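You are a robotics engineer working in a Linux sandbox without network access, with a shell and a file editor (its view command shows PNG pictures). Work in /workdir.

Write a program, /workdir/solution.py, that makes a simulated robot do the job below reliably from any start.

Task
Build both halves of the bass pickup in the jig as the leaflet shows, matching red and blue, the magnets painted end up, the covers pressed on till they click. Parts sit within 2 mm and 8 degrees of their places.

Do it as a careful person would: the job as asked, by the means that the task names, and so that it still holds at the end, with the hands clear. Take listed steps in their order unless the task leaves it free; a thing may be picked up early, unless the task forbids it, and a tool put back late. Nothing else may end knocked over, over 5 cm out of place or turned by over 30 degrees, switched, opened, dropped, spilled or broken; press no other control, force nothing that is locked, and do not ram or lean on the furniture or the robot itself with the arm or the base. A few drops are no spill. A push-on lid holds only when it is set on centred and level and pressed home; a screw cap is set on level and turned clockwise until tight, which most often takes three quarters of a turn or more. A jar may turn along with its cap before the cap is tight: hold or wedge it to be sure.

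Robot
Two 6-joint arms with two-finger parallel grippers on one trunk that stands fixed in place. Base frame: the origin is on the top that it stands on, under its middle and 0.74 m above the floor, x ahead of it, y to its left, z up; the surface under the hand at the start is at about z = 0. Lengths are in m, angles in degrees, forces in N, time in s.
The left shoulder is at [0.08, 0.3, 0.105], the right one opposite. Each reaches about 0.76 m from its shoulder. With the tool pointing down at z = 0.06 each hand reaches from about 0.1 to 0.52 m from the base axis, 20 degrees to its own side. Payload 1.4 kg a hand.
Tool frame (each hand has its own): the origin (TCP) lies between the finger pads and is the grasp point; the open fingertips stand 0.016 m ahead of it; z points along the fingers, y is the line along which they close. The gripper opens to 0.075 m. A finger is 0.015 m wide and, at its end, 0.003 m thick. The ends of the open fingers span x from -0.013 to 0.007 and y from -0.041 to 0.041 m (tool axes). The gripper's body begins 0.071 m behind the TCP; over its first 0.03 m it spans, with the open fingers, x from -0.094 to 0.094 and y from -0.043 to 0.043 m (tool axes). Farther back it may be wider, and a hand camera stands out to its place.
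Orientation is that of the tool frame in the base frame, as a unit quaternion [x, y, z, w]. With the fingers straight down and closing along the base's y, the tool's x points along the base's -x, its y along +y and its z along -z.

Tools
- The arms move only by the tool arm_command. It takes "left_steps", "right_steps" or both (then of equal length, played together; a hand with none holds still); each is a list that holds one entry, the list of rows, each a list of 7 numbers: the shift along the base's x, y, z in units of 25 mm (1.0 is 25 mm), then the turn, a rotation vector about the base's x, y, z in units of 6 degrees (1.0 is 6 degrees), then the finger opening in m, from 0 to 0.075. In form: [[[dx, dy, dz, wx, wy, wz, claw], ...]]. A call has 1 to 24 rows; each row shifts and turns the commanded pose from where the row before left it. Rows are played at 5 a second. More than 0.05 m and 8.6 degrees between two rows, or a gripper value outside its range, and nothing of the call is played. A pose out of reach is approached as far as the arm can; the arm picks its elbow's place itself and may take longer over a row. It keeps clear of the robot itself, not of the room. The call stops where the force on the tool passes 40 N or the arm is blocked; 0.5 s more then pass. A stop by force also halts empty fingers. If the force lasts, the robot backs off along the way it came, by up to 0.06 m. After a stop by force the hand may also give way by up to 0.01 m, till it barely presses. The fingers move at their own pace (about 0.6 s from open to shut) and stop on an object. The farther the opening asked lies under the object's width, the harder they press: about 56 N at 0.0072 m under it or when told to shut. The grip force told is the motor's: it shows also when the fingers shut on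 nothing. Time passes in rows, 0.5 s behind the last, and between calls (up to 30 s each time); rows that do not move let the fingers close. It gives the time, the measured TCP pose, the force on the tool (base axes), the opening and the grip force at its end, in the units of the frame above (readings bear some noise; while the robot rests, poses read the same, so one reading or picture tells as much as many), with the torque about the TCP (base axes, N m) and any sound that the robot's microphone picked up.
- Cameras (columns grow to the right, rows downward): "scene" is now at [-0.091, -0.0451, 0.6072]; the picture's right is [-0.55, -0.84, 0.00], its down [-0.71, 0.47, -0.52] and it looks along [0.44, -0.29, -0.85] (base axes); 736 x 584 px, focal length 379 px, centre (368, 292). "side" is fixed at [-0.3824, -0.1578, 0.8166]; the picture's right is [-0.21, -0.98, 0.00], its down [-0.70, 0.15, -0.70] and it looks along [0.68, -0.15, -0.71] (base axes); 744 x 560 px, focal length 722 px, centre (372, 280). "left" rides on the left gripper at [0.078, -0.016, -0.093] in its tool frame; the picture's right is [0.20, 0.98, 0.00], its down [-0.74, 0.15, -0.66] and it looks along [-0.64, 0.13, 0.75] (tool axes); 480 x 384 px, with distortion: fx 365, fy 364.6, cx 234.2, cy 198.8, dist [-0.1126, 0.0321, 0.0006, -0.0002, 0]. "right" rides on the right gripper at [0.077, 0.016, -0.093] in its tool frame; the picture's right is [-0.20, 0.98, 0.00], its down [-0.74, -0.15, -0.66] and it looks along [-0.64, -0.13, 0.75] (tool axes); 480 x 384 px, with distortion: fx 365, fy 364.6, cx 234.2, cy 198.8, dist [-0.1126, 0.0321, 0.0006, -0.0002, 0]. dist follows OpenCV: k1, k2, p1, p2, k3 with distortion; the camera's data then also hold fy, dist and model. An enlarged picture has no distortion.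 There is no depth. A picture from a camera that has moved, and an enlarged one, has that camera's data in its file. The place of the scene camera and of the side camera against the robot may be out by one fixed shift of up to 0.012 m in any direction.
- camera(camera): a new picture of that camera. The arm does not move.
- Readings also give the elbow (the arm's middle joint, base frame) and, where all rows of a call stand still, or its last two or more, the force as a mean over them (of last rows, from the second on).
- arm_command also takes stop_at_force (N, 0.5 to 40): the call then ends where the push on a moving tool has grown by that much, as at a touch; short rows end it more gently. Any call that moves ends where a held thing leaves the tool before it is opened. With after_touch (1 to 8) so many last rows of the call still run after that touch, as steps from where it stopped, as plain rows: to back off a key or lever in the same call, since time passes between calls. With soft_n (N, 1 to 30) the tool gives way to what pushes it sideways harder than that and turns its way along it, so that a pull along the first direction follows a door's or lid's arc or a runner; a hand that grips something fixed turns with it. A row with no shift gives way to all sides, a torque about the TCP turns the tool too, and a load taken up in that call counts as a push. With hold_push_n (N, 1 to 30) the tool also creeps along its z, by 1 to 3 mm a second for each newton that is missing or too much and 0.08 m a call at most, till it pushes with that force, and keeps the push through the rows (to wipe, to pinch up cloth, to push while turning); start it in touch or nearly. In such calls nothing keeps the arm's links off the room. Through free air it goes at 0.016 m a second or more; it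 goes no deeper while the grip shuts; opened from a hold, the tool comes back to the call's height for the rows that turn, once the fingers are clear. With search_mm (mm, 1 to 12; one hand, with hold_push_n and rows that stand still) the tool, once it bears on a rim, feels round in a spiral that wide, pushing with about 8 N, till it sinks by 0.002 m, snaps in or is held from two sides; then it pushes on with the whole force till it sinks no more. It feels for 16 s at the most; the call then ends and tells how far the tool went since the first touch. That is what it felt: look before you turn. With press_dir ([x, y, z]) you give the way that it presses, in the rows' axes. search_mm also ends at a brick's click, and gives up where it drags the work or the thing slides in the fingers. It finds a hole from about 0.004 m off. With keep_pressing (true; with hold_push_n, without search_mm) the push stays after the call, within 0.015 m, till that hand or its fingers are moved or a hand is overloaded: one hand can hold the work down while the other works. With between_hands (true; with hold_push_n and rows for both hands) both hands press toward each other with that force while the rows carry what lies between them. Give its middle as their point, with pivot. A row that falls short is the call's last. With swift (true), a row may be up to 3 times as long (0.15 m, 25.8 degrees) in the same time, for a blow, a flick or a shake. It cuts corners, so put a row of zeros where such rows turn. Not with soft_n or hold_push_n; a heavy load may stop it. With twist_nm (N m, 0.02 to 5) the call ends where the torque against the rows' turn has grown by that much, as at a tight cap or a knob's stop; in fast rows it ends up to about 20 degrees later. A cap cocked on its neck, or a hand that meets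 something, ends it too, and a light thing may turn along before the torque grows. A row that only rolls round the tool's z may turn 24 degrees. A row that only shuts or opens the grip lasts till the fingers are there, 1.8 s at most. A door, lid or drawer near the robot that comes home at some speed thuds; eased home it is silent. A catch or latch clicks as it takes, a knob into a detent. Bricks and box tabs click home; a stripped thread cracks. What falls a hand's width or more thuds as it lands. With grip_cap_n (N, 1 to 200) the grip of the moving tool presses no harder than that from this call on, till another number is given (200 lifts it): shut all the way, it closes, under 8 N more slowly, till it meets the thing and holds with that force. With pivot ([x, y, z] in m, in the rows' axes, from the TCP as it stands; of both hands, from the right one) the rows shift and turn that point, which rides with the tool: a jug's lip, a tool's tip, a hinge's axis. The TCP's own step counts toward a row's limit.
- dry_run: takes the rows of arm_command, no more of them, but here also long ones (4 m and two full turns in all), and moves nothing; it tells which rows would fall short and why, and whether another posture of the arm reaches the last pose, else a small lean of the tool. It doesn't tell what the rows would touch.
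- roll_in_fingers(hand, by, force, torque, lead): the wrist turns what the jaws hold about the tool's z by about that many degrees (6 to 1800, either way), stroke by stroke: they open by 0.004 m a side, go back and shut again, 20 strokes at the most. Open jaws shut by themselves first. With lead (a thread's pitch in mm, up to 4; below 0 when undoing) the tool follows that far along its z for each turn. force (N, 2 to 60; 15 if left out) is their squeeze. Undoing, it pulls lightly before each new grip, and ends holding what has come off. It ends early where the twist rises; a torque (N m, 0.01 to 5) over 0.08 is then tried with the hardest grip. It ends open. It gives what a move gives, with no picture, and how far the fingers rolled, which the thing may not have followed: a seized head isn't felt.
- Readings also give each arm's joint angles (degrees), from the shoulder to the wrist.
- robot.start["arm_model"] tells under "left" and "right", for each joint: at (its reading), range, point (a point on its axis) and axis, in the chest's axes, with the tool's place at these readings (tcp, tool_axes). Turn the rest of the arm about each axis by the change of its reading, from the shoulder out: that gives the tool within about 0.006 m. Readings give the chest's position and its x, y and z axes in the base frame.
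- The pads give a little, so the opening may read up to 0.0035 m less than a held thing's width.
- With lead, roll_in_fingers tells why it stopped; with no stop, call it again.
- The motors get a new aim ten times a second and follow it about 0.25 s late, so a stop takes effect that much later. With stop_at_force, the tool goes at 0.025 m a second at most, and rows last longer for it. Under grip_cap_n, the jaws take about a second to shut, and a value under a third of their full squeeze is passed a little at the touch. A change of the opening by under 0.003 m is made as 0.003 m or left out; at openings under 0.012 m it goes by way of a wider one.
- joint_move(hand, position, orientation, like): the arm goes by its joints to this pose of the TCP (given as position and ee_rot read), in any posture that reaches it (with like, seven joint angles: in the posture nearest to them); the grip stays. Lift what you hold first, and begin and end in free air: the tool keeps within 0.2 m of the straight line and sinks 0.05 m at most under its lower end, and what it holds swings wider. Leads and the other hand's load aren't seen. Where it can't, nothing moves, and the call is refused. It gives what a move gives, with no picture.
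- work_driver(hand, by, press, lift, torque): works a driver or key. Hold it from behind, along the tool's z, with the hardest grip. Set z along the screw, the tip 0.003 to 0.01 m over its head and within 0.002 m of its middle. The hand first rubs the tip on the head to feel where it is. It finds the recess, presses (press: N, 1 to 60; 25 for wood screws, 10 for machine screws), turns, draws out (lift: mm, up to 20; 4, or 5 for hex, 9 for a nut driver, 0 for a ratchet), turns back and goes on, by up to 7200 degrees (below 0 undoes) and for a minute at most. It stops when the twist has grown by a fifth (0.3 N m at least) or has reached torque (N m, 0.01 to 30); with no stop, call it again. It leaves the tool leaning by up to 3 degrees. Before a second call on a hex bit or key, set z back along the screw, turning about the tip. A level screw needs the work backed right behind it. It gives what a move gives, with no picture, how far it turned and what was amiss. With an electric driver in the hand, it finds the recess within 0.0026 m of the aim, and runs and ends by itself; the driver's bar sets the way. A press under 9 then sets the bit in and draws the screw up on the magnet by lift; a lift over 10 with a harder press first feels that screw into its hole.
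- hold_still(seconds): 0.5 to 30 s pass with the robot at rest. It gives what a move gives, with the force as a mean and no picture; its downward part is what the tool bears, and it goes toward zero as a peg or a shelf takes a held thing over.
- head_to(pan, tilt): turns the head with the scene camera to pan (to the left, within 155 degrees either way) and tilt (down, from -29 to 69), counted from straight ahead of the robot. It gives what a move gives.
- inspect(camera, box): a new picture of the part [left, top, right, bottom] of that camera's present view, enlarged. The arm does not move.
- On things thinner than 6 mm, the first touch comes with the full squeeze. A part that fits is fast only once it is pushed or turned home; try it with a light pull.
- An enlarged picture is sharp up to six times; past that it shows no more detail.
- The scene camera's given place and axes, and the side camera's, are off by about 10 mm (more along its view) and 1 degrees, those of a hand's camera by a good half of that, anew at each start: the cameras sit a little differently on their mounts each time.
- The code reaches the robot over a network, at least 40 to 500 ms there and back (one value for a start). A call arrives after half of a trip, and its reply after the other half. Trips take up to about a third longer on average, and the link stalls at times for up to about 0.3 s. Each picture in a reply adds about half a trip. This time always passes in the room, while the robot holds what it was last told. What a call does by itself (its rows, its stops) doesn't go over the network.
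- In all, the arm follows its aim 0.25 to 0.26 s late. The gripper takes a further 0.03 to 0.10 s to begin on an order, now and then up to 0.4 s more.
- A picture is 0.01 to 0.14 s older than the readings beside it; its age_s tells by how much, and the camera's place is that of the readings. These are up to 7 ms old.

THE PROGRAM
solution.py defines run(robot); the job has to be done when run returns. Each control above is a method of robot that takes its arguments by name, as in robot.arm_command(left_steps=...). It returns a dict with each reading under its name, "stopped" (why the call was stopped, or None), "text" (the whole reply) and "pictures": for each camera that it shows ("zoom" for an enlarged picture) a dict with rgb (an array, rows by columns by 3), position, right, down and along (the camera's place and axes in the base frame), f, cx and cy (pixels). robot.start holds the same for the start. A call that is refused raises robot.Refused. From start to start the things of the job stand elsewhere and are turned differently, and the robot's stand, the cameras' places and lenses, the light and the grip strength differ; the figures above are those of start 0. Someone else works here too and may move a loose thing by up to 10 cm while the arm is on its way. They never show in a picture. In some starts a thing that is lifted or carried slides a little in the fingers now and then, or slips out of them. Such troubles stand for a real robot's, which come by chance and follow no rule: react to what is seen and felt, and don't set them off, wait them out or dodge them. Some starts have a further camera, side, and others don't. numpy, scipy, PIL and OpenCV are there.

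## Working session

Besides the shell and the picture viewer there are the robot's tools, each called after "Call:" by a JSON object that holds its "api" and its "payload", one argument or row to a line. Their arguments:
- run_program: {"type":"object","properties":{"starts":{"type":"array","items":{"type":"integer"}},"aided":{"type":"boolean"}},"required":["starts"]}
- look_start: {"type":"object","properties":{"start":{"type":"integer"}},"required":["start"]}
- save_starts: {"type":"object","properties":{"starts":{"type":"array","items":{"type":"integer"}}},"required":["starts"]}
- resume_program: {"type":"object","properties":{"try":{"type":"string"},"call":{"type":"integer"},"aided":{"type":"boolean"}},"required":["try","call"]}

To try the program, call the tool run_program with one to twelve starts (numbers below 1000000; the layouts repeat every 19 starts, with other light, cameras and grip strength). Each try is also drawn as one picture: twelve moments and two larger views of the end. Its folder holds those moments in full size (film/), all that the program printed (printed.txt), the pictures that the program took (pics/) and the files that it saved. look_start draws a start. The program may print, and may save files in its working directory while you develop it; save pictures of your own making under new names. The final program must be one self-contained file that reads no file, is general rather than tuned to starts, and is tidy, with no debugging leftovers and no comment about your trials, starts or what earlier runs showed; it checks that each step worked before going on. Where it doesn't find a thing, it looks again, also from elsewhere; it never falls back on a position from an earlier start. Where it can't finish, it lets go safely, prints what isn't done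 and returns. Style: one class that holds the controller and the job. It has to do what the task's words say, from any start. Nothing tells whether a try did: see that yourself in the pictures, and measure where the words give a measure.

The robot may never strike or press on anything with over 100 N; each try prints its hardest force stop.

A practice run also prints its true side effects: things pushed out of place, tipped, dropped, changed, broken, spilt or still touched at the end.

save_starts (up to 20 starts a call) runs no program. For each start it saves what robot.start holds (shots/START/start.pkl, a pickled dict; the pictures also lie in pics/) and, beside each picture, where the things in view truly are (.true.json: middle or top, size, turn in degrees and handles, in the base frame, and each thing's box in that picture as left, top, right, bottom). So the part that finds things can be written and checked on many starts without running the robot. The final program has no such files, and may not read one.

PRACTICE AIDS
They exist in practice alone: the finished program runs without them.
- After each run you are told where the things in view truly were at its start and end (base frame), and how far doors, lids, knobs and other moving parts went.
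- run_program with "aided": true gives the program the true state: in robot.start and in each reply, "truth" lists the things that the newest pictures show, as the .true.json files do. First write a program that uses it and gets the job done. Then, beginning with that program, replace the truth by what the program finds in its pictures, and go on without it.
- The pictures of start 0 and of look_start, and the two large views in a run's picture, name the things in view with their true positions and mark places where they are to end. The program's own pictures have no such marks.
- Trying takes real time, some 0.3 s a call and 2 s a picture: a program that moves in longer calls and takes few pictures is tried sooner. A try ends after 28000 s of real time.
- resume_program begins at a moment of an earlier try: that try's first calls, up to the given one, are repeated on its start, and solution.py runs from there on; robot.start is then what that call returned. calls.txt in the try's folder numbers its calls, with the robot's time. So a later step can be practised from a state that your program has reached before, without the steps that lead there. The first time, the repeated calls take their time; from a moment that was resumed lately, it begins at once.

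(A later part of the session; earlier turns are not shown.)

Call:
{"api": "run_program", "payload": {
  "starts": [1912,1913,1914,1915,1916,1917,1918,1919,1920,1921,1928,1929]
}}

```text
start 1912: the program ran to its end; ended at 1042 s after 671 calls; force stops 0; side effects: none; picture: runs/037_start1912/film.png
truly, at the start (base frame, m): base plate middle [0.532, 0.334, 0.004], turned 148.0 degrees; red coil middle [0.55, 0.195, 0.007], turned -25.0 degrees; red magnet middle [0.491, 0.45, 0.009], turned 128.0 degrees; red magnet middle [0.338, 0.39, 0.015], turned -133.0 degrees; red magnet middle [0.417, 0.275, 0.009], turned 45.0 degrees; red magnet middle [0.477, 0.185, 0.009], turned 147.0 degrees; base plate middle [0.063, 0.125, 0.004], turned -98.0 degrees; blue coil middle [0.039, -0.132, 0.007], turned 106.0 degrees; blue magnet middle [0.342, 0.058, 0.009], turned 131.0 degrees; blue magnet middle [0.201, 0.012, 0.015], turned -170.0 degrees; blue magnet middle [0.085, -0.022, 0.009], turned 150.0 degrees; blue magnet middle [0.096, 0.041, 0.009], turned -81.0 degrees; pickup cover middle [0.394, 0.014, 0.006], turned 134.0 degrees; pickup cover middle [0.295, -0.038, 0.006], turned 128.0 degrees; magnet holder middle [0.326, 0.378, 0.006], turned -133.0 degrees; magnet holder middle [0.185, 0.009, 0.006], turned -170.0 degrees
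truly, at the end (base frame, m): base plate middle [0.363, 0.171, 0.022], turned -135.0 degrees; red coil middle [0.363, 0.172, 0.028], turned 45.0 degrees; red magnet middle [0.351, 0.16, 0.03], turned 8.0 degrees; red magnet middle [0.359, 0.168, 0.03], turned 90.0 degrees; red magnet middle [0.375, 0.184, 0.03], turned -90.0 degrees; red magnet middle [0.367, 0.176, 0.03], turned 1.0 degrees; base plate middle [0.296, 0.104, 0.022], turned 45.0 degrees; blue coil middle [0.295, 0.104, 0.028], turned -135.0 degrees; blue magnet middle [0.307, 0.117, 0.03], turned -180.0 degrees; blue magnet middle [0.299, 0.108, 0.03], turned -119.0 degrees; blue magnet middle [0.283, 0.092, 0.03], turned 15.0 degrees; blue magnet middle [0.291, 0.1, 0.03], turned -30.0 degrees; pickup cover middle [0.363, 0.171, 0.032], turned -136.0 degrees; pickup cover middle [0.296, 0.104, 0.032], turned -135.0 degrees; magnet holder middle [0.326, 0.378, 0.006], turned -133.0 degrees
Setback: the left arm stopped: stopped in row 7 (left hand): the held thing left the tool; the commanded pose is now the measured one
Setback: the left arm could not follow

start 1913: the program ran to its end; ended at 957 s after 614 calls; force stops 0; side effects: none; picture: runs/037_start1913/film.png
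truly, at the start (base frame, m): base plate middle [0.257, 0.151, 0.004], turned 158.0 degrees; red coil middle [0.012, -0.119, 0.007], turned 172.0 degrees; red magnet middle [-0.019, 0.095, 0.009], turned 39.0 degrees; red magnet middle [0.18, 0.238, 0.009], turned -37.0 degrees; red magnet middle [0.134, -0.093, 0.009], turned 60.0 degrees; red magnet middle [0.101, -0.107, 0.009], turned -130.0 degrees; base plate middle [0.606, -0.301, 0.004], turned 59.0 degrees; blue coil middle [0.422, -0.052, 0.007], turned -57.0 degrees; blue magnet middle [0.232, -0.217, 0.009], turned 4.0 degrees; blue magnet middle [0.352, -0.284, 0.015], turned -31.0 degrees; blue magnet middle [0.485, -0.228, 0.009], turned -129.0 degrees; blue magnet middle [0.483, -0.347, 0.009], turned -36.0 degrees; pickup cover middle [0.345, -0.018, 0.006], turned -115.0 degrees; pickup cover middle [0.44, -0.154, 0.006], turned 150.0 degrees; magnet holder middle [0.367, -0.292, 0.006], turned -31.0 degrees; pickup leaflet middle [0.568, 0.018, 0.133], turned -46.0 degrees
truly, at the end (base frame, m): base plate middle [0.253, -0.061, 0.022], turned 135.0 degrees; red coil middle [0.252, -0.061, 0.028], turned -45.0 degrees; red magnet middle [0.256, -0.065, 0.03], turned 2.0 degrees; red magnet middle [0.264, -0.073, 0.03], turned -88.0 degrees; red magnet middle [0.24, -0.049, 0.03], turned 17.0 degrees; red magnet middle [0.248, -0.057, 0.03], turned -178.0 degrees; base plate middle [0.321, -0.129, 0.022], turned -45.0 degrees; blue coil middle [0.32, -0.129, 0.028], turned -45.0 degrees; blue magnet middle [0.307, -0.116, 0.03], turned -34.0 degrees; blue magnet middle [0.316, -0.125, 0.03], turned -73.0 degrees; blue magnet middle [0.324, -0.132, 0.03], turned 0.0 degrees; blue magnet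 middle [0.332, -0.141, 0.03], turned 100.0 degrees; pickup cover middle [0.253, -0.061, 0.032], turned 135.0 degrees; pickup cover middle [0.321, -0.129, 0.032], turned 135.0 degrees; magnet holder middle [0.368, -0.293, 0.006], turned -32.0 degrees
Setback: the plate is not where it was
Setback: the plate is not in its place

start 1914: the program ran to its end; ended at 944 s after 560 calls; force stops 0; side effects: none; picture: runs/037_start1914/film.png
truly, at the start (base frame, m): base plate middle [0.071, 0.087, 0.004], turned 125.0 degrees; red coil middle [0.068, -0.157, 0.007], turned 140.0 degrees; red magnet middle [0.132, -0.05, 0.009], turned -40.0 degrees; red magnet middle [0.211, -0.05, 0.009], turned -115.0 degrees; red magnet middle [0.109, -0.098, 0.015], turned -51.0 degrees; red magnet middle [0.161, -0.011, 0.009], turned 11.0 degrees; base plate middle [0.182, -0.223, 0.004], turned 121.0 degrees; blue coil middle [0.4, -0.318, 0.007], turned 48.0 degrees; blue magnet middle [0.339, -0.085, 0.009], turned -123.0 degrees; blue magnet middle [0.295, -0.398, 0.015], turned -66.0 degrees; blue magnet middle [0.309, -0.429, 0.015], turned -66.0 degrees; blue magnet middle [0.451, -0.289, 0.009], turned 76.0 degrees; pickup cover middle [0.264, 0.05, 0.006], turned -151.0 degrees; pickup cover middle [0.394, -0.128, 0.006], turned -120.0 degrees; magnet holder middle [0.302, -0.413, 0.006], turned -66.0 degrees; pickup leaflet middle [0.531, 0.012, 0.133], turned -48.0 degrees
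truly, at the end (base frame, m): base plate middle [0.321, -0.199, 0.022], turned -45.0 degrees; red coil middle [0.252, -0.131, 0.028], turned -45.0 degrees; red magnet middle [0.248, -0.128, 0.03], turned -90.0 degrees; red magnet middle [0.24, -0.119, 0.03], turned -159.0 degrees; red magnet middle [0.256, -0.136, 0.03], turned -83.0 degrees; red magnet middle [0.264, -0.144, 0.03], turned -30.0 degrees; base plate middle [0.253, -0.131, 0.022], turned -45.0 degrees; blue coil middle [0.321, -0.199, 0.028], turned -45.0 degrees; blue magnet middle [0.308, -0.187, 0.03], turned 180.0 degrees; blue magnet middle [0.324, -0.203, 0.03], turned 71.0 degrees; blue magnet middle [0.333, -0.211, 0.03], turned -121.0 degrees; blue magnet middle [0.316, -0.195, 0.03], turned -150.0 degrees; pickup cover middle [0.321, -0.199, 0.032], turned 135.0 degrees; pickup cover middle [0.253, -0.131, 0.032], turned 135.0 degrees; magnet holder middle [0.301, -0.413, 0.006], turned -66.0 degrees; magnet holder middle [0.099, -0.085, 0.006], turned -51.0 degrees

start 1915: the program ran to its end; ended at 1183 s after 584 calls; force stops 0; side effects: none; picture: runs/037_start1915/film.png
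truly, at the start (base frame, m): base plate middle [0.43, -0.002, 0.004], turned 179.0 degrees; red coil middle [0.116, 0.055, 0.007], turned -173.0 degrees; red magnet middle [0.339, 0.431, 0.009], turned 79.0 degrees; red magnet middle [0.315, 0.345, 0.009], turned 68.0 degrees; red magnet middle [0.171, 0.275, 0.009], turned 54.0 degrees; red magnet middle [0.422, 0.094, 0.009], turned -175.0 degrees; base plate middle [0.366, -0.229, 0.004], turned -54.0 degrees; blue coil middle [0.116, -0.13, 0.007], turned 60.0 degrees; blue magnet middle [0.358, 0.029, 0.009], turned 124.0 degrees; blue magnet middle [0.164, -0.09, 0.009], turned -49.0 degrees; blue magnet middle [0.249, -0.177, 0.015], turned -95.0 degrees; blue magnet middle [0.175, -0.126, 0.009], turned 157.0 degrees; pickup cover middle [0.33, 0.231, 0.006], turned -65.0 degrees; pickup cover middle [0.424, -0.081, 0.006], turned 135.0 degrees; magnet holder middle [0.242, 0.295, 0.006], turned -90.0 degrees; magnet holder middle [0.25, -0.16, 0.006], turned -95.0 degrees
truly, at the end (base frame, m): base plate middle [0.286, 0.128, 0.022], turned 90.0 degrees; red coil middle [0.285, 0.129, 0.028], turned 90.0 degrees; red magnet middle [0.285, 0.123, 0.03], turned -13.0 degrees; red magnet middle [0.285, 0.135, 0.03], turned -20.0 degrees; red magnet middle [0.269, 0.179, 0.027], turned -13.0 degrees; red magnet middle [0.285, 0.146, 0.03], turned -82.0 degrees; base plate middle [0.286, 0.032, 0.022], turned -90.0 degrees; blue coil middle [0.285, 0.033, 0.028], turned 90.0 degrees; blue magnet middle [0.358, 0.029, 0.009], turned 124.0 degrees; blue magnet middle [0.164, -0.09, 0.009], turned -49.0 degrees; blue magnet middle [0.175, -0.126, 0.009], turned 157.0 degrees; pickup cover middle [0.33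, 0.231, 0.006], turned -65.0 degrees; pickup cover middle [0.424, -0.081, 0.006], turned 135.0 degrees; magnet holder middle [0.242, 0.295, 0.006], turned -90.0 degrees; magnet holder middle [0.25, -0.16, 0.006], turned -95.0 degrees
Setback: the left arm stopped: stopped in row 5 (left hand): the held thing left the tool; the commanded pose is now the measured one
Setback: the left arm stopped: stopped in row 17 (left hand): the held thing left the tool; the commanded pose is now the measured one
Setback: the magnet is out of the hands' reach
Setback: the fallen magnet is not where it was
Setback: the magnet is out of the hands' reach
Setback: the fallen magnet is not where it was
Setback: the fallen magnet is not where it was
Setback: the fallen magnet is out of the hands' reach
Setback: the fallen magnet is out of the hands' reach
Setback: the fallen magnet is out of the hands' reach
Setback: the magnet is out of the hands' reach
Setback: the fallen magnet is not where it was
Setback: the fallen magnet is not where it was
Setback: the fallen magnet is out of the hands' reach
Setback: the fallen magnet is out of the hands' reach
Setback: the fallen magnet is not where it was
Setback: the magnet is out of the hands' reach
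Setback: the fallen magnet is out of the hands' reach
Setback: the fallen magnet is not where it was
Setback: the fallen magnet is out of the hands' reach
Setback: the fallen magnet is not where it was
Not done, because there were too many setbacks. Still to go in: 5 magnet(s), 2 cover(s).

start 1916: the program ran to its end; ended at 1186 s after 661 calls; force stops 0; side effects: none; picture: runs/037_start1916/film.png
truly, at the start (base frame, m): base plate middle [0.316, 0.138, 0.004], turned -165.0 degrees; red coil middle [0.25, -0.301, 0.007], turned -31.0 degrees; red magnet middle [0.173, 0.021, 0.009], turned -121.0 degrees; red magnet middle [0.154, -0.042, 0.015], turned -49.0 degrees; red magnet middle [0.258, -0.05, 0.009], turned 27.0 degrees; red magnet middle [0.364, -0.08, 0.009], turned 93.0 degrees; base plate middle [0.735, -0.313, 0.004], turned -12.0 degrees; blue coil middle [0.517, -0.258, 0.007], turned 54.0 degrees; blue magnet middle [0.301, -0.215, 0.009], turned -149.0 degrees; blue magnet middle [0.568, -0.213, 0.009], turned -178.0 degrees; blue magnet middle [0.489, -0.406, 0.015], turned -37.0 degrees; blue magnet middle [0.662, -0.219, 0.009], turned 58.0 degrees; pickup cover middle [0.426, -0.034, 0.006], turned 5.0 degrees; pickup cover middle [0.338, -0.367, 0.006], turned -97.0 degrees; magnet holder middle [0.476, -0.396, 0.006], turned -37.0 degrees; magnet holder middle [0.165, -0.055, 0.006], turned -49.0 degrees
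truly, at the end (base frame, m): base plate middle [0.323, -0.131, 0.022], turned 135.0 degrees; red coil middle [0.323, -0.132, 0.028], turned -45.0 degrees; red magnet middle [0.335, -0.144, 0.03], turned -164.0 degrees; red magnet middle [0.327, -0.136, 0.03], turned -91.0 degrees; red magnet middle [0.319, -0.128, 0.03], turned 164.0 degrees; red magnet middle [0.31, -0.119, 0.03], turned 56.0 degrees; base plate middle [0.392, -0.199, 0.022], turned -45.0 degrees; blue coil middle [0.392, -0.199, 0.028], turned -45.0 degrees; blue magnet middle [0.38, -0.186, 0.03], turned 30.0 degrees; blue magnet middle [0.388, -0.195, 0.03], turned 134.0 degrees; blue magnet middle [0.396, -0.203, 0.03], turned 90.0 degrees; blue magnet middle [0.404, -0.211, 0.03], turned 11.0 degrees; pickup cover middle [0.323, -0.131, 0.032], turned -46.0 degrees; pickup cover middle [0.392, -0.199, 0.032], turned 135.0 degrees; magnet holder middle [0.476, -0.396, 0.006], turned -37.0 degrees; magnet holder middle [0.166, -0.055, 0.006], turned -49.0 degrees
Setback: the plate is not where it was
Setback: the magnet is not where it was
Setback: the right arm stopped: stopped in row 7 (right hand): the held thing left the tool; the commanded pose is now the measured one

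start 1917: the program ran to its end; ended at 876 s after 621 calls; force stops 0; side effects: none; picture: runs/037_start1917/film.png
truly, at the start (base frame, m): base plate middle [0.543, 0.326, 0.004], turned 32.0 degrees; red coil middle [0.379, 0.39, 0.007], turned -39.0 degrees; red magnet middle [0.564, 0.417, 0.009], turned -55.0 degrees; red magnet middle [0.568, 0.271, 0.009], turned -75.0 degrees; red magnet middle [0.505, 0.124, 0.009], turned 54.0 degrees; red magnet middle [0.419, 0.13, 0.009], turned 101.0 degrees; base plate middle [0.164, -0.089, 0.004], turned -94.0 degrees; blue coil middle [0.082, 0.08, 0.007], turned 166.0 degrees; blue magnet middle [0.221, 0.055, 0.009], turned -37.0 degrees; blue magnet middle [0.164, 0.19, 0.015], turned -129.0 degrees; blue magnet middle [0.142, 0.164, 0.015], turned -129.0 degrees; blue magnet middle [0.04, -0.102, 0.009], turned 64.0 degrees; pickup cover middle [0.497, 0.182, 0.006], turned -147.0 degrees; pickup cover middle [0.37, 0.012, 0.006], turned -110.0 degrees; magnet holder middle [0.45, 0.32, 0.006], turned -135.0 degrees; pickup leaflet middle [0.509, -0.094, 0.133], turned -129.0 degrees
truly, at the end (base frame, m): base plate middle [0.363, 0.172, 0.022], turned 45.0 degrees; red coil middle [0.363, 0.172, 0.028], turned 45.0 degrees; red magnet middle [0.351, 0.16, 0.03], turned -10.0 degrees; red magnet middle [0.359, 0.168, 0.03], turned -30.0 degrees; red magnet middle [0.368, 0.177, 0.03], turned -87.0 degrees; red magnet middle [0.376, 0.185, 0.03], turned 151.0 degrees; base plate middle [0.296, 0.104, 0.022], turned 45.0 degrees; blue coil middle [0.296, 0.104, 0.028], turned -135.0 degrees; blue magnet middle [0.308, 0.117, 0.03], turned 6.0 degrees; blue magnet middle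 [0.299, 0.108, 0.03], turned 89.0 degrees; blue magnet middle [0.291, 0.1, 0.03], turned 97.0 degrees; blue magnet middle [0.283, 0.093, 0.03], turned -70.0 degrees; pickup cover middle [0.363, 0.172, 0.032], turned -135.0 degrees; pickup cover middle [0.296, 0.104, 0.032], turned 45.0 degrees; magnet holder middle [0.151, 0.178, 0.006], turned -129.0 degrees; magnet holder middle [0.45, 0.32, 0.006], turned -135.0 degrees
Setback: the plate is not in its place

start 1918: the program ran to its end; ended at 1009 s after 673 calls; force stops 0; side effects: none; picture: runs/037_start1918/film.png
truly, at the start (base frame, m): base plate middle [0.194, -0.205, 0.004], turned 112.0 degrees; red coil middle [0.346, -0.264, 0.007], turned 152.0 degrees; red magnet middle [0.103, 0.007, 0.009], turned -139.0 degrees; red magnet middle [0.194, 0.013, 0.015], turned -33.0 degrees; red magnet middle [0.222, -0.006, 0.015], turned -33.0 degrees; red magnet middle [0.272, -0.072, 0.009], turned -106.0 degrees; base plate middle [0.523, -0.166, 0.004], turned 31.0 degrees; blue coil middle [0.616, -0.261, 0.007], turned -57.0 degrees; blue magnet middle [0.446, -0.226, 0.009], turned -162.0 degrees; blue magnet middle [0.446, -0.404, 0.015], turned -23.0 degrees; blue magnet middle [0.72, -0.285, 0.009], turned -98.0 degrees; blue magnet middle [0.601, -0.306, 0.009], turned -24.0 degrees; pickup cover middle [0.455, -0.104, 0.006], turned 113.0 degrees; pickup cover middle [0.357, -0.013, 0.006], turned -16.0 degrees; magnet holder middle [0.462, -0.411, 0.006], turned -23.0 degrees; magnet holder middle [0.208, 0.004, 0.006], turned -33.0 degrees
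truly, at the end (base frame, m): base plate middle [0.324, -0.131, 0.022], turned -45.0 degrees; red coil middle [0.324, -0.131, 0.028], turned 135.0 degrees; red magnet middle [0.336, -0.143, 0.03], turned -180.0 degrees; red magnet middle [0.32, -0.127, 0.03], turned -90.0 degrees; red magnet middle [0.311, -0.118, 0.03], turned -84.0 degrees; red magnet middle [0.328, -0.135, 0.03], turned -60.0 degrees; base plate middle [0.391, -0.199, 0.022], turned -45.0 degrees; blue coil middle [0.391, -0.199, 0.028], turned -45.0 degrees; blue magnet middle [0.387, -0.195, 0.03], turned -30.0 degrees; blue magnet middle [0.379, -0.186, 0.03], turned -63.0 degrees; blue magnet middle [0.403, -0.211, 0.03], turned -152.0 degrees; blue magnet middle [0.395, -0.202, 0.03], turned -60.0 degrees; pickup cover middle [0.391, -0.199, 0.032], turned 135.0 degrees; pickup cover middle [0.324, -0.131, 0.032], turned -46.0 degrees; magnet holder middle [0.462, -0.411, 0.006], turned -23.0 degrees
Setback: the right arm stopped: stopped in row 10 (right hand): the held thing left the tool; the commanded pose is now the measured one
Setback: the right arm stopped: stopped in row 5 (right hand): the held thing left the tool; the commanded pose is now the measured one
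Setback: the fallen magnet is out of the hands' reach
Setback: the fallen magnet is out of the hands' reach
Setback: the fallen magnet is out of the hands' reach
Setback: the magnet is not where it was

start 1919: the program ran to its end; ended at 945 s after 490 calls; force stops 0; side effects: none; picture: runs/037_start1919/film.png
truly, at the start (base frame, m): base plate middle [0.421, -0.049, 0.004], turned 35.0 degrees; red coil middle [0.226, -0.214, 0.007], turned -162.0 degrees; red magnet middle [0.162, -0.035, 0.009], turned 161.0 degrees; red magnet middle [0.101, -0.073, 0.015], turned -45.0 degrees; red magnet middle [0.192, -0.154, 0.009], turned -77.0 degrees; red magnet middle [0.231, -0.085, 0.009], turned 158.0 degrees; base plate middle [0.436, -0.515, 0.004], turned 118.0 degrees; blue coil middle [0.463, -0.119, 0.007], turned -75.0 degrees; blue magnet middle [0.481, -0.275, 0.009], turned -99.0 degrees; blue magnet middle [0.348, -0.292, 0.009], turned -130.0 degrees; blue magnet middle [0.621, -0.275, 0.009], turned 18.0 degrees; blue magnet middle [0.564, -0.418, 0.009], turned -43.0 degrees; pickup cover middle [0.298, -0.003, 0.006], turned -119.0 degrees; pickup cover middle [0.567, -0.178, 0.006], turned 9.0 degrees; magnet holder middle [0.479, -0.349, 0.006], turned -45.0 degrees; pickup leaflet middle [0.571, 0.041, 0.133], turned -44.0 degrees
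truly, at the end (base frame, m): base plate middle [0.324, -0.132, 0.022], turned -45.0 degrees; red coil middle [0.324, -0.132, 0.028], turned 135.0 degrees; red magnet middle [0.328, -0.137, 0.03], turned 124.0 degrees; red magnet middle [0.336, -0.145, 0.03], turned -89.0 degrees; red magnet middle [0.319, -0.128, 0.03], turned -120.0 degrees; red magnet middle [0.311, -0.12, 0.03], turned 119.0 degrees; base plate middle [0.391, -0.199, 0.022], turned 135.0 degrees; blue coil middle [0.391, -0.199, 0.028], turned -45.0 degrees; blue magnet middle [0.386, -0.195, 0.03], turned -152.0 degrees; blue magnet middle [0.378, -0.188, 0.03], turned -180.0 degrees; blue magnet middle [0.395, -0.204, 0.03], turned -30.0 degrees; blue magnet middle [0.403, -0.212, 0.03], turned -93.0 degrees; pickup cover middle [0.324, -0.132, 0.032], turned 135.0 degrees; pickup cover middle [0.391, -0.199, 0.032], turned -45.0 degrees; magnet holder middle [0.479, -0.349, 0.006], turned -45.0 degrees; magnet holder middle [0.113, -0.085, 0.006], turned -45.0 degrees
Setback: the plate is not where it was

start 1920: the program ran to its end; ended at 834 s after 549 calls; force stops 0; side effects: none; picture: runs/037_start1920/film.png
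truly, at the start (base frame, m): base plate middle [0.217, 0.123, 0.004], turned -44.0 degrees; red coil middle [0.249, -0.009, 0.007], turned 46.0 degrees; red magnet middle [0.149, 0.067, 0.009], turned -138.0 degrees; red magnet middle [0.19, 0.002, 0.009], turned 83.0 degrees; red magnet middle [0.306, -0.048, 0.009], turned -127.0 degrees; red magnet middle [0.437, -0.12, 0.009], turned -111.0 degrees; base plate middle [0.351, -0.012, 0.004], turned 42.0 degrees; blue coil middle [0.723, -0.222, 0.007], turned -165.0 degrees; blue magnet middle [0.451, -0.157, 0.009], turned -50.0 degrees; blue magnet middle [0.471, -0.39, 0.015], turned -19.0 degrees; blue magnet middle [0.503, -0.401, 0.015], turned -19.0 degrees; blue magnet middle [0.601, -0.345, 0.009], turned 167.0 degrees; pickup cover middle [0.194, -0.209, 0.006], turned -98.0 degrees; pickup cover middle [0.546, -0.274, 0.006], turned 105.0 degrees; magnet holder middle [0.487, -0.396, 0.006], turned -19.0 degrees; pickup leaflet middle [0.565, 0.063, 0.133], turned -47.0 degrees
truly, at the end (base frame, m): base plate middle [0.391, -0.199, 0.022], turned 135.0 degrees; red coil middle [0.323, -0.131, 0.028], turned -45.0 degrees; red magnet middle [0.335, -0.143, 0.03], turned -180.0 degrees; red magnet middle [0.327, -0.135, 0.03], turned 25.0 degrees; red magnet middle [0.31, -0.119, 0.03], turned -178.0 degrees; red magnet middle [0.319, -0.127, 0.03], turned 30.0 degrees; base plate middle [0.323, -0.131, 0.022], turned -45.0 degrees; blue coil middle [0.391, -0.199, 0.028], turned 135.0 degrees; blue magnet middle [0.378, -0.187, 0.03], turned -91.0 degrees; blue magnet middle [0.387, -0.195, 0.03], turned 118.0 degrees; blue magnet middle [0.394, -0.204, 0.03], turned 117.0 degrees; blue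 magnet middle [0.402, -0.212, 0.03], turned 122.0 degrees; pickup cover middle [0.323, -0.131, 0.032], turned 134.0 degrees; pickup cover middle [0.391, -0.199, 0.032], turned -45.0 degrees; magnet holder middle [0.487, -0.395, 0.006], turned -19.0 degrees
Setback: the magnet is not where it was

start 1921: the program ran to its end; ended at 801 s after 546 calls; force stops 0; side effects: none; picture: runs/037_start1921/film.png
truly, at the start (base frame, m): base plate middle [0.236, -0.354, 0.004], turned 60.0 degrees; red coil middle [0.41, -0.23, 0.007], turned -46.0 degrees; red magnet middle [0.105, -0.032, 0.009], turned -127.0 degrees; red magnet middle [0.191, 0.045, 0.009], turned -122.0 degrees; red magnet middle [0.221, -0.13, 0.009], turned -176.0 degrees; red magnet middle [0.335, -0.098, 0.009], turned 123.0 degrees; base plate middle [0.363, -0.434, 0.004], turned 86.0 degrees; blue coil middle [0.523, -0.532, 0.007], turned -123.0 degrees; blue magnet middle [0.397, -0.271, 0.009], turned -13.0 degrees; blue magnet middle [0.421, -0.363, 0.015], turned -22.0 degrees; blue magnet middle [0.547, -0.423, 0.009], turned 99.0 degrees; blue magnet middle [0.597, -0.485, 0.009], turned -87.0 degrees; pickup cover middle [0.171, -0.069, 0.006], turned -3.0 degrees; pickup cover middle [0.483, -0.286, 0.006], turned 32.0 degrees; pickup leaflet middle [0.477, -0.042, 0.133], turned -45.0 degrees; magnet holder middle [0.436, -0.369, 0.006], turned -22.0 degrees
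truly, at the end (base frame, m): base plate middle [0.253, -0.202, 0.022], turned -45.0 degrees; red coil middle [0.252, -0.202, 0.028], turned -45.0 degrees; red magnet middle [0.256, -0.206, 0.03], turned -180.0 degrees; red magnet middle [0.264, -0.214, 0.03], turned -171.0 degrees; red magnet middle [0.24, -0.19, 0.03], turned 145.0 degrees; red magnet middle [0.248, -0.198, 0.03], turned -87.0 degrees; base plate middle [0.321, -0.27, 0.022], turned 135.0 degrees; blue coil middle [0.32, -0.27, 0.028], turned 135.0 degrees; blue magnet middle [0.308, -0.258, 0.03], turned -61.0 degrees; blue magnet middle [0.316, -0.266, 0.03], turned -70.0 degrees; blue magnet middle [0.324, -0.274, 0.03], turned 60.0 degrees; blue magnet middle [0.332, -0.282, 0.03], turned -133.0 degrees; pickup cover middle [0.253, -0.202, 0.032], turned -45.0 degrees; pickup cover middle [0.321, -0.27, 0.032], turned -44.0 degrees; magnet holder middle [0.436, -0.369, 0.006], turned -22.0 degrees; pickup leaflet middle [0.477, -0.042, 0.133], turned -45.0 degrees
Setback: the plate is not where it was
Setback: the plate is not in its place
Setback: the right arm stopped: stopped in row 6 (right hand): the held thing left the tool; the commanded pose is now the measured one

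start 1928: the program ran to its end; ended at 1053 s after 609 calls; force stops 0; side effects: none; picture: runs/037_start1928/film.png
truly, at the start (base frame, m): base plate middle [0.343, 0.091, 0.004], turned 150.0 degrees; red coil middle [0.474, 0.229, 0.007], turned 39.0 degrees; red magnet middle [0.499, 0.319, 0.009], turned -69.0 degrees; red magnet middle [0.566, 0.345, 0.009], turned 80.0 degrees; red magnet middle [0.429, 0.373, 0.015], turned -136.0 degrees; red magnet middle [0.257, 0.387, 0.009], turned -151.0 degrees; base plate middle [0.236, 0.059, 0.004], turned -127.0 degrees; blue coil middle [0.437, 0.138, 0.007], turned -160.0 degrees; blue magnet middle [0.239, 0.053, 0.012], turned 98.0 degrees; blue magnet middle [0.108, 0.188, 0.015], turned -119.0 degrees; blue magnet middle [0.05, 0.085, 0.009], turned 170.0 degrees; pickup cover middle [0.293, 0.486, 0.006], turned -147.0 degrees; pickup cover middle [0.263, -0.013, 0.006], turned -175.0 degrees; magnet holder middle [0.441, 0.385, 0.006], turned -136.0 degrees; pickup leaflet middle [0.554, 0.029, 0.133], turned -132.0 degrees; magnet holder middle [0.116, 0.203, 0.006], turned -119.0 degrees
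truly, at the end (base frame, m): base plate middle [0.363, 0.242, 0.022], turned -135.0 degrees; red coil middle [0.362, 0.242, 0.028], turned 45.0 degrees; red magnet middle [0.366, 0.246, 0.03], turned 147.0 degrees; red magnet middle [0.35, 0.23, 0.03], turned 121.0 degrees; red magnet middle [0.375, 0.254, 0.03], turned -89.0 degrees; red magnet middle [0.358, 0.238, 0.03], turned -110.0 degrees; base plate middle [0.295, 0.174, 0.022], turned 45.0 degrees; blue coil middle [0.296, 0.174, 0.028], turned -134.0 degrees; blue magnet middle [0.308, 0.187, 0.03], turned 60.0 degrees; blue magnet middle [0.292, 0.17, 0.03], turned 150.0 degrees; blue magnet middle [0.3, 0.178, 0.03], turned 104.0 degrees; blue magnet middle [0.284, 0.162, 0.03], turned 31.0 degrees; pickup cover middle [0.363, 0.242, 0.032], turned -135.0 degrees; pickup cover middle [0.295, 0.174, 0.032], turned -134.0 degrees; magnet holder middle [0.117, 0.202, 0.006], turned -119.0 degrees; magnet holder middle [0.441, 0.385, 0.006], turned -136.0 degrees
Setback: there is no sure way to take the magnet

start 1929: the program ran to its end; ended at 1062 s after 656 calls; force stops 0; side effects: none; picture: runs/037_start1929/film.png
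truly, at the start (base frame, m): base plate middle [0.409, -0.072, 0.004], turned 33.0 degrees; red coil middle [0.348, -0.016, 0.007], turned -122.0 degrees; red magnet middle [0.075, -0.079, 0.009], turned 3.0 degrees; red magnet middle [0.317, 0.083, 0.009], turned -72.0 degrees; red magnet middle [0.212, -0.035, 0.015], turned -13.0 degrees; red magnet middle [0.425, -0.004, 0.009], turned 105.0 degrees; base plate middle [0.518, -0.311, 0.004], turned -54.0 degrees; blue coil middle [0.497, -0.179, 0.007], turned 20.0 degrees; blue magnet middle [0.417, -0.284, 0.009], turned 49.0 degrees; blue magnet middle [0.517, -0.3, 0.012], turned 9.0 degrees; blue magnet middle [0.525, -0.221, 0.009], turned -66.0 degrees; pickup cover middle [0.229, -0.165, 0.006], turned 71.0 degrees; pickup cover middle [0.465, -0.13, 0.006], turned 44.0 degrees; magnet holder middle [0.479, -0.349, 0.006], turned -45.0 degrees; pickup leaflet middle [0.58, 0.015, 0.133], turned -45.0 degrees; magnet holder middle [0.195, -0.031, 0.006], turned -13.0 degrees
truly, at the end (base frame, m): base plate middle [0.323, -0.131, 0.022], turned -45.0 degrees; red coil middle [0.323, -0.131, 0.028], turned 135.0 degrees; red magnet middle [0.335, -0.143, 0.03], turned -42.0 degrees; red magnet middle [0.327, -0.135, 0.03], turned 53.0 degrees; red magnet middle [0.311, -0.119, 0.03], turned -60.0 degrees; red magnet middle [0.319, -0.127, 0.03], turned -120.0 degrees; base plate middle [0.392, -0.2, 0.022], turned -45.0 degrees; blue coil middle [0.392, -0.201, 0.028], turned -45.0 degrees; blue magnet middle [0.379, -0.188, 0.03], turned -180.0 degrees; blue magnet middle [0.396, -0.205, 0.03], turned -38.0 degrees; blue magnet middle [0.388, -0.196, 0.03], turned -113.0 degrees; blue magnet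 middle [0.404, -0.213, 0.03], turned -150.0 degrees; pickup cover middle [0.323, -0.131, 0.032], turned -45.0 degrees; pickup cover middle [0.392, -0.2, 0.032], turned -45.0 degrees; magnet holder middle [0.479, -0.349, 0.006], turned -45.0 degrees
Setback: the plate is not in its place
```

```bash
cd /workdir && cp solution.py tmp/solution_037.py && rm -rf src_037 && cp -r src src_037 && ls runs/037_start1915 && wc -l runs/037_start1915/calls.txt && grep -n "left the tool" runs/037_start1915/calls.txt | cut -c1-200; tail -5 runs/037_start1915/calls.txt | cut -c1-200; cat dev/last.py; ls runs/037_start1915/pics | tail -30
```

```text
calls.txt
film
film.png
pics
printed.txt
solution.py
584 runs/037_start1915/calls.txt
580 1168.5 s inspect
581 1174.7 s hold_still
582 1175.7 s joint_move
583 1179.2 s arm_command
584 1182.7 s arm_command
import glob,sys,cv2
sys.path.insert(0,'/workdir/tmp');from mont import mont
# last.py scale cols run:i,j (indices into the sorted pictures; '#n' = call number)
ims=[];sc=float(sys.argv[1])
for a in sys.argv[3:]:
    r,I=a.split(':');num=lambda f:int(f.split('/')[-1].split('_')[0])
    F=sorted(glob.glob('/workdir/runs/'+r.replace('_','_start')+'/pics/*.png'),key=num)
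    for i in I.split(','):
        f=min(F,key=lambda f:abs(num(f)-int(i[1:]))) if i[0]=='#' else F[int(i)]
        im=cv2.resize(cv2.imread(f),(int(480*sc),int(384*sc)),interpolation=cv2.INTER_AREA);cv2.putText(im,'%s %d'%(r,num(f)),(3,14),0,.45,(0,255,255),1);ims.append(im)
mont(ims,'/workdir/tmp/a.png',int(sys.argv[2]))
584_zoom.json
584_zoom.png
585_zoom.json
585_zoom.png
590_left.json
590_left.png
591_zoom.json
591_zoom.png
596_zoom.json
596_zoom.png
599_left.json
599_left.png
600_zoom.json
600_zoom.png
605_zoom.json
605_zoom.png
610_zoom.json
610_zoom.png
616_right.json
616_right.png
617_zoom.json
617_zoom.png
624_zoom.json
624_zoom.png
629_zoom.json
629_zoom.png
635_right.json
635_right.png
636_zoom.json
636_zoom.png
```

View /workdir/runs/037_start1915/film.png

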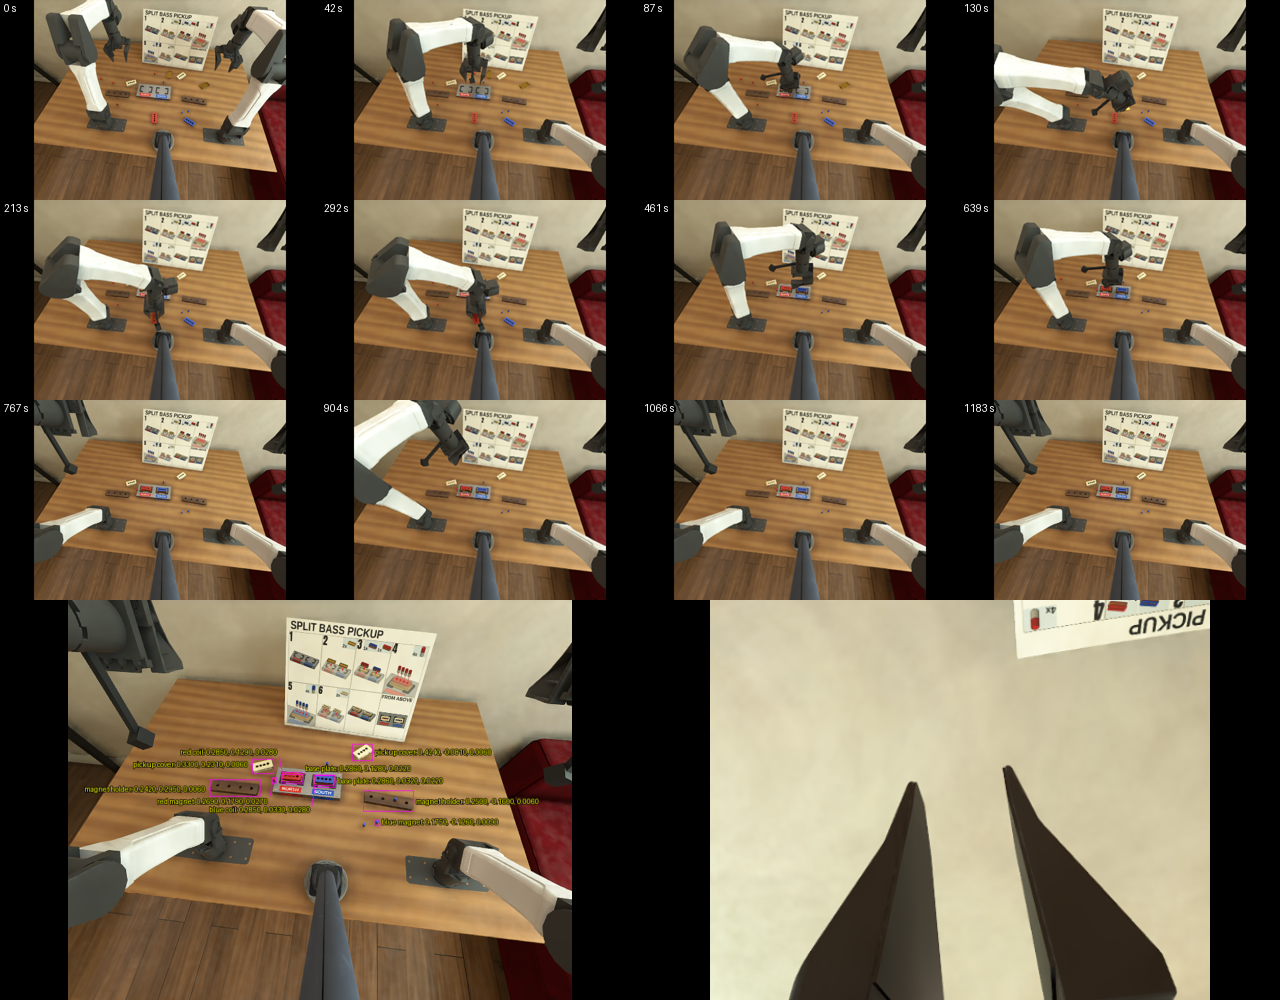

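```bash
cd /workdir && awk '$2>600' runs/037_start1915/calls.txt | awk '{printf "%s:%s ", $1, substr($4,1,4)}' | fold -w 200; echo; ls runs/037_start1915/pics/*.png | sed 's/.*\///; s/.png//' | awk -F_ '$1>380' | tr '\n' ' '
```

```text
325:insp 326:arm_ 327:arm_ 328:arm_ 329:dry_ 330:arm_ 331:insp 332:insp 333:arm_ 334:insp 335:arm_ 336:arm_ 337:arm_ 338:arm_ 339:arm_ 340:insp 341:arm_ 342:arm_ 343:arm_ 344:arm_ 345:insp 346:arm_ 34
7:arm_ 348:insp 349:dry_ 350:arm_ 351:insp 352:dry_ 353:arm_ 354:came 355:insp 356:dry_ 357:arm_ 358:insp 359:arm_ 360:arm_ 361:arm_ 362:dry_ 363:arm_ 364:insp 365:insp 366:arm_ 367:insp 368:arm_ 369:
arm_ 370:arm_ 371:arm_ 372:insp 373:arm_ 374:arm_ 375:insp 376:arm_ 377:arm_ 378:insp 379:dry_ 380:arm_ 381:insp 382:arm_ 383:arm_ 384:dry_ 385:arm_ 386:came 387:insp 388:hold 389:join 390:arm_ 391:dr
y_ 392:arm_ 393:arm_ 394:insp 395:dry_ 396:arm_ 397:came 398:insp 399:insp 400:dry_ 401:arm_ 402:came 403:insp 404:insp 405:arm_ 406:head 407:came 408:insp 409:insp 410:insp 411:insp 412:insp 413:insp
 414:insp 415:insp 416:insp 417:insp 418:insp 419:insp 420:insp 421:insp 422:insp 423:insp 424:dry_ 425:arm_ 426:arm_ 427:insp 428:hold 429:join 430:dry_ 431:arm_ 432:insp 433:hold 434:join 435:dry_ 4
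36:arm_ 437:insp 438:dry_ 439:arm_ 440:came 441:insp 442:hold 443:join 444:dry_ 445:arm_ 446:insp 447:arm_ 448:arm_ 449:dry_ 450:arm_ 451:came 452:insp 453:hold 454:join 455:arm_ 456:dry_ 457:arm_ 458
:arm_ 459:insp 460:arm_ 461:arm_ 462:dry_ 463:arm_ 464:came 465:insp 466:hold 467:join 468:arm_ 469:dry_ 470:arm_ 471:arm_ 472:insp 473:hold 474:join 475:dry_ 476:arm_ 477:insp 478:dry_ 479:arm_ 480:c
ame 481:insp 482:arm_ 483:arm_ 484:dry_ 485:arm_ 486:arm_ 487:came 488:insp 489:hold 490:join 491:arm_ 492:arm_ 493:dry_ 494:arm_ 495:arm_ 496:insp 497:dry_ 498:arm_ 499:came 500:insp 501:insp 502:dry
_ 503:arm_ 504:came 505:insp 506:insp 507:arm_ 508:head 509:came 510:insp 511:insp 512:insp 513:insp 514:insp 515:insp 516:insp 517:insp 518:insp 519:insp 520:insp 521:insp 522:insp 523:insp 524:insp 
525:insp 526:head 527:came 528:insp 529:insp 530:insp 531:insp 532:dry_ 533:arm_ 534:arm_ 535:came 536:insp 537:hold 538:join 539:dry_ 540:arm_ 541:insp 542:dry_ 543:arm_ 544:came 545:insp 546:hold 54
7:join 548:dry_ 549:arm_ 550:insp 551:hold 552:join 553:dry_ 554:arm_ 555:insp 556:arm_ 557:arm_ 558:dry_ 559:arm_ 560:came 561:insp 562:hold 563:join 564:arm_ 565:dry_ 566:arm_ 567:arm_ 568:insp 569:
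hold 570:join 571:dry_ 572:arm_ 573:insp 574:arm_ 575:arm_ 576:dry_ 577:arm_ 578:arm_ 579:came 580:insp 581:hold 582:join 583:arm_ 584:arm_ 
385_zoom 390_zoom 393_zoom 396_zoom 400_left 401_zoom 404_zoom 410_zoom 411_zoom 413_zoom 418_zoom 422_zoom 425_zoom 428_zoom 433_right 434_zoom 442_zoom 445_left 446_zoom 447_zoom 450_left 451_zoom 452_zoom 456_scene 457_zoom 458_zoom 459_zoom 460_zoom 461_zoom 462_zoom 463_zoom 464_zoom 465_zoom 466_zoom 467_zoom 468_zoom 469_zoom 470_zoom 471_zoom 472_zoom 477_zoom 482_zoom 487_zoom 490_left 491_zoom 496_zoom 502_right 503_zoom 510_zoom 515_right 516_zoom 524_zoom 529_zoom 532_left 533_zoom 539_right 540_zoom 549_zoom 552_left 553_zoom 554_zoom 557_left 558_zoom 559_zoom 563_scene 564_zoom 565_zoom 566_zoom 567_zoom 568_zoom 569_zoom 570_zoom 571_zoom 572_zoom 573_zoom 574_zoom 575_zoom 576_zoom 577_zoom 578_zoom 579_zoom 581_side 582_zoom 583_zoom 584_zoom 585_zoom 590_left 591_zoom 596_zoom 599_left 600_zoom 605_zoom 610_zoom 616_right 617_zoom 624_zoom 629_zoom 635_right 636_zoom 
```

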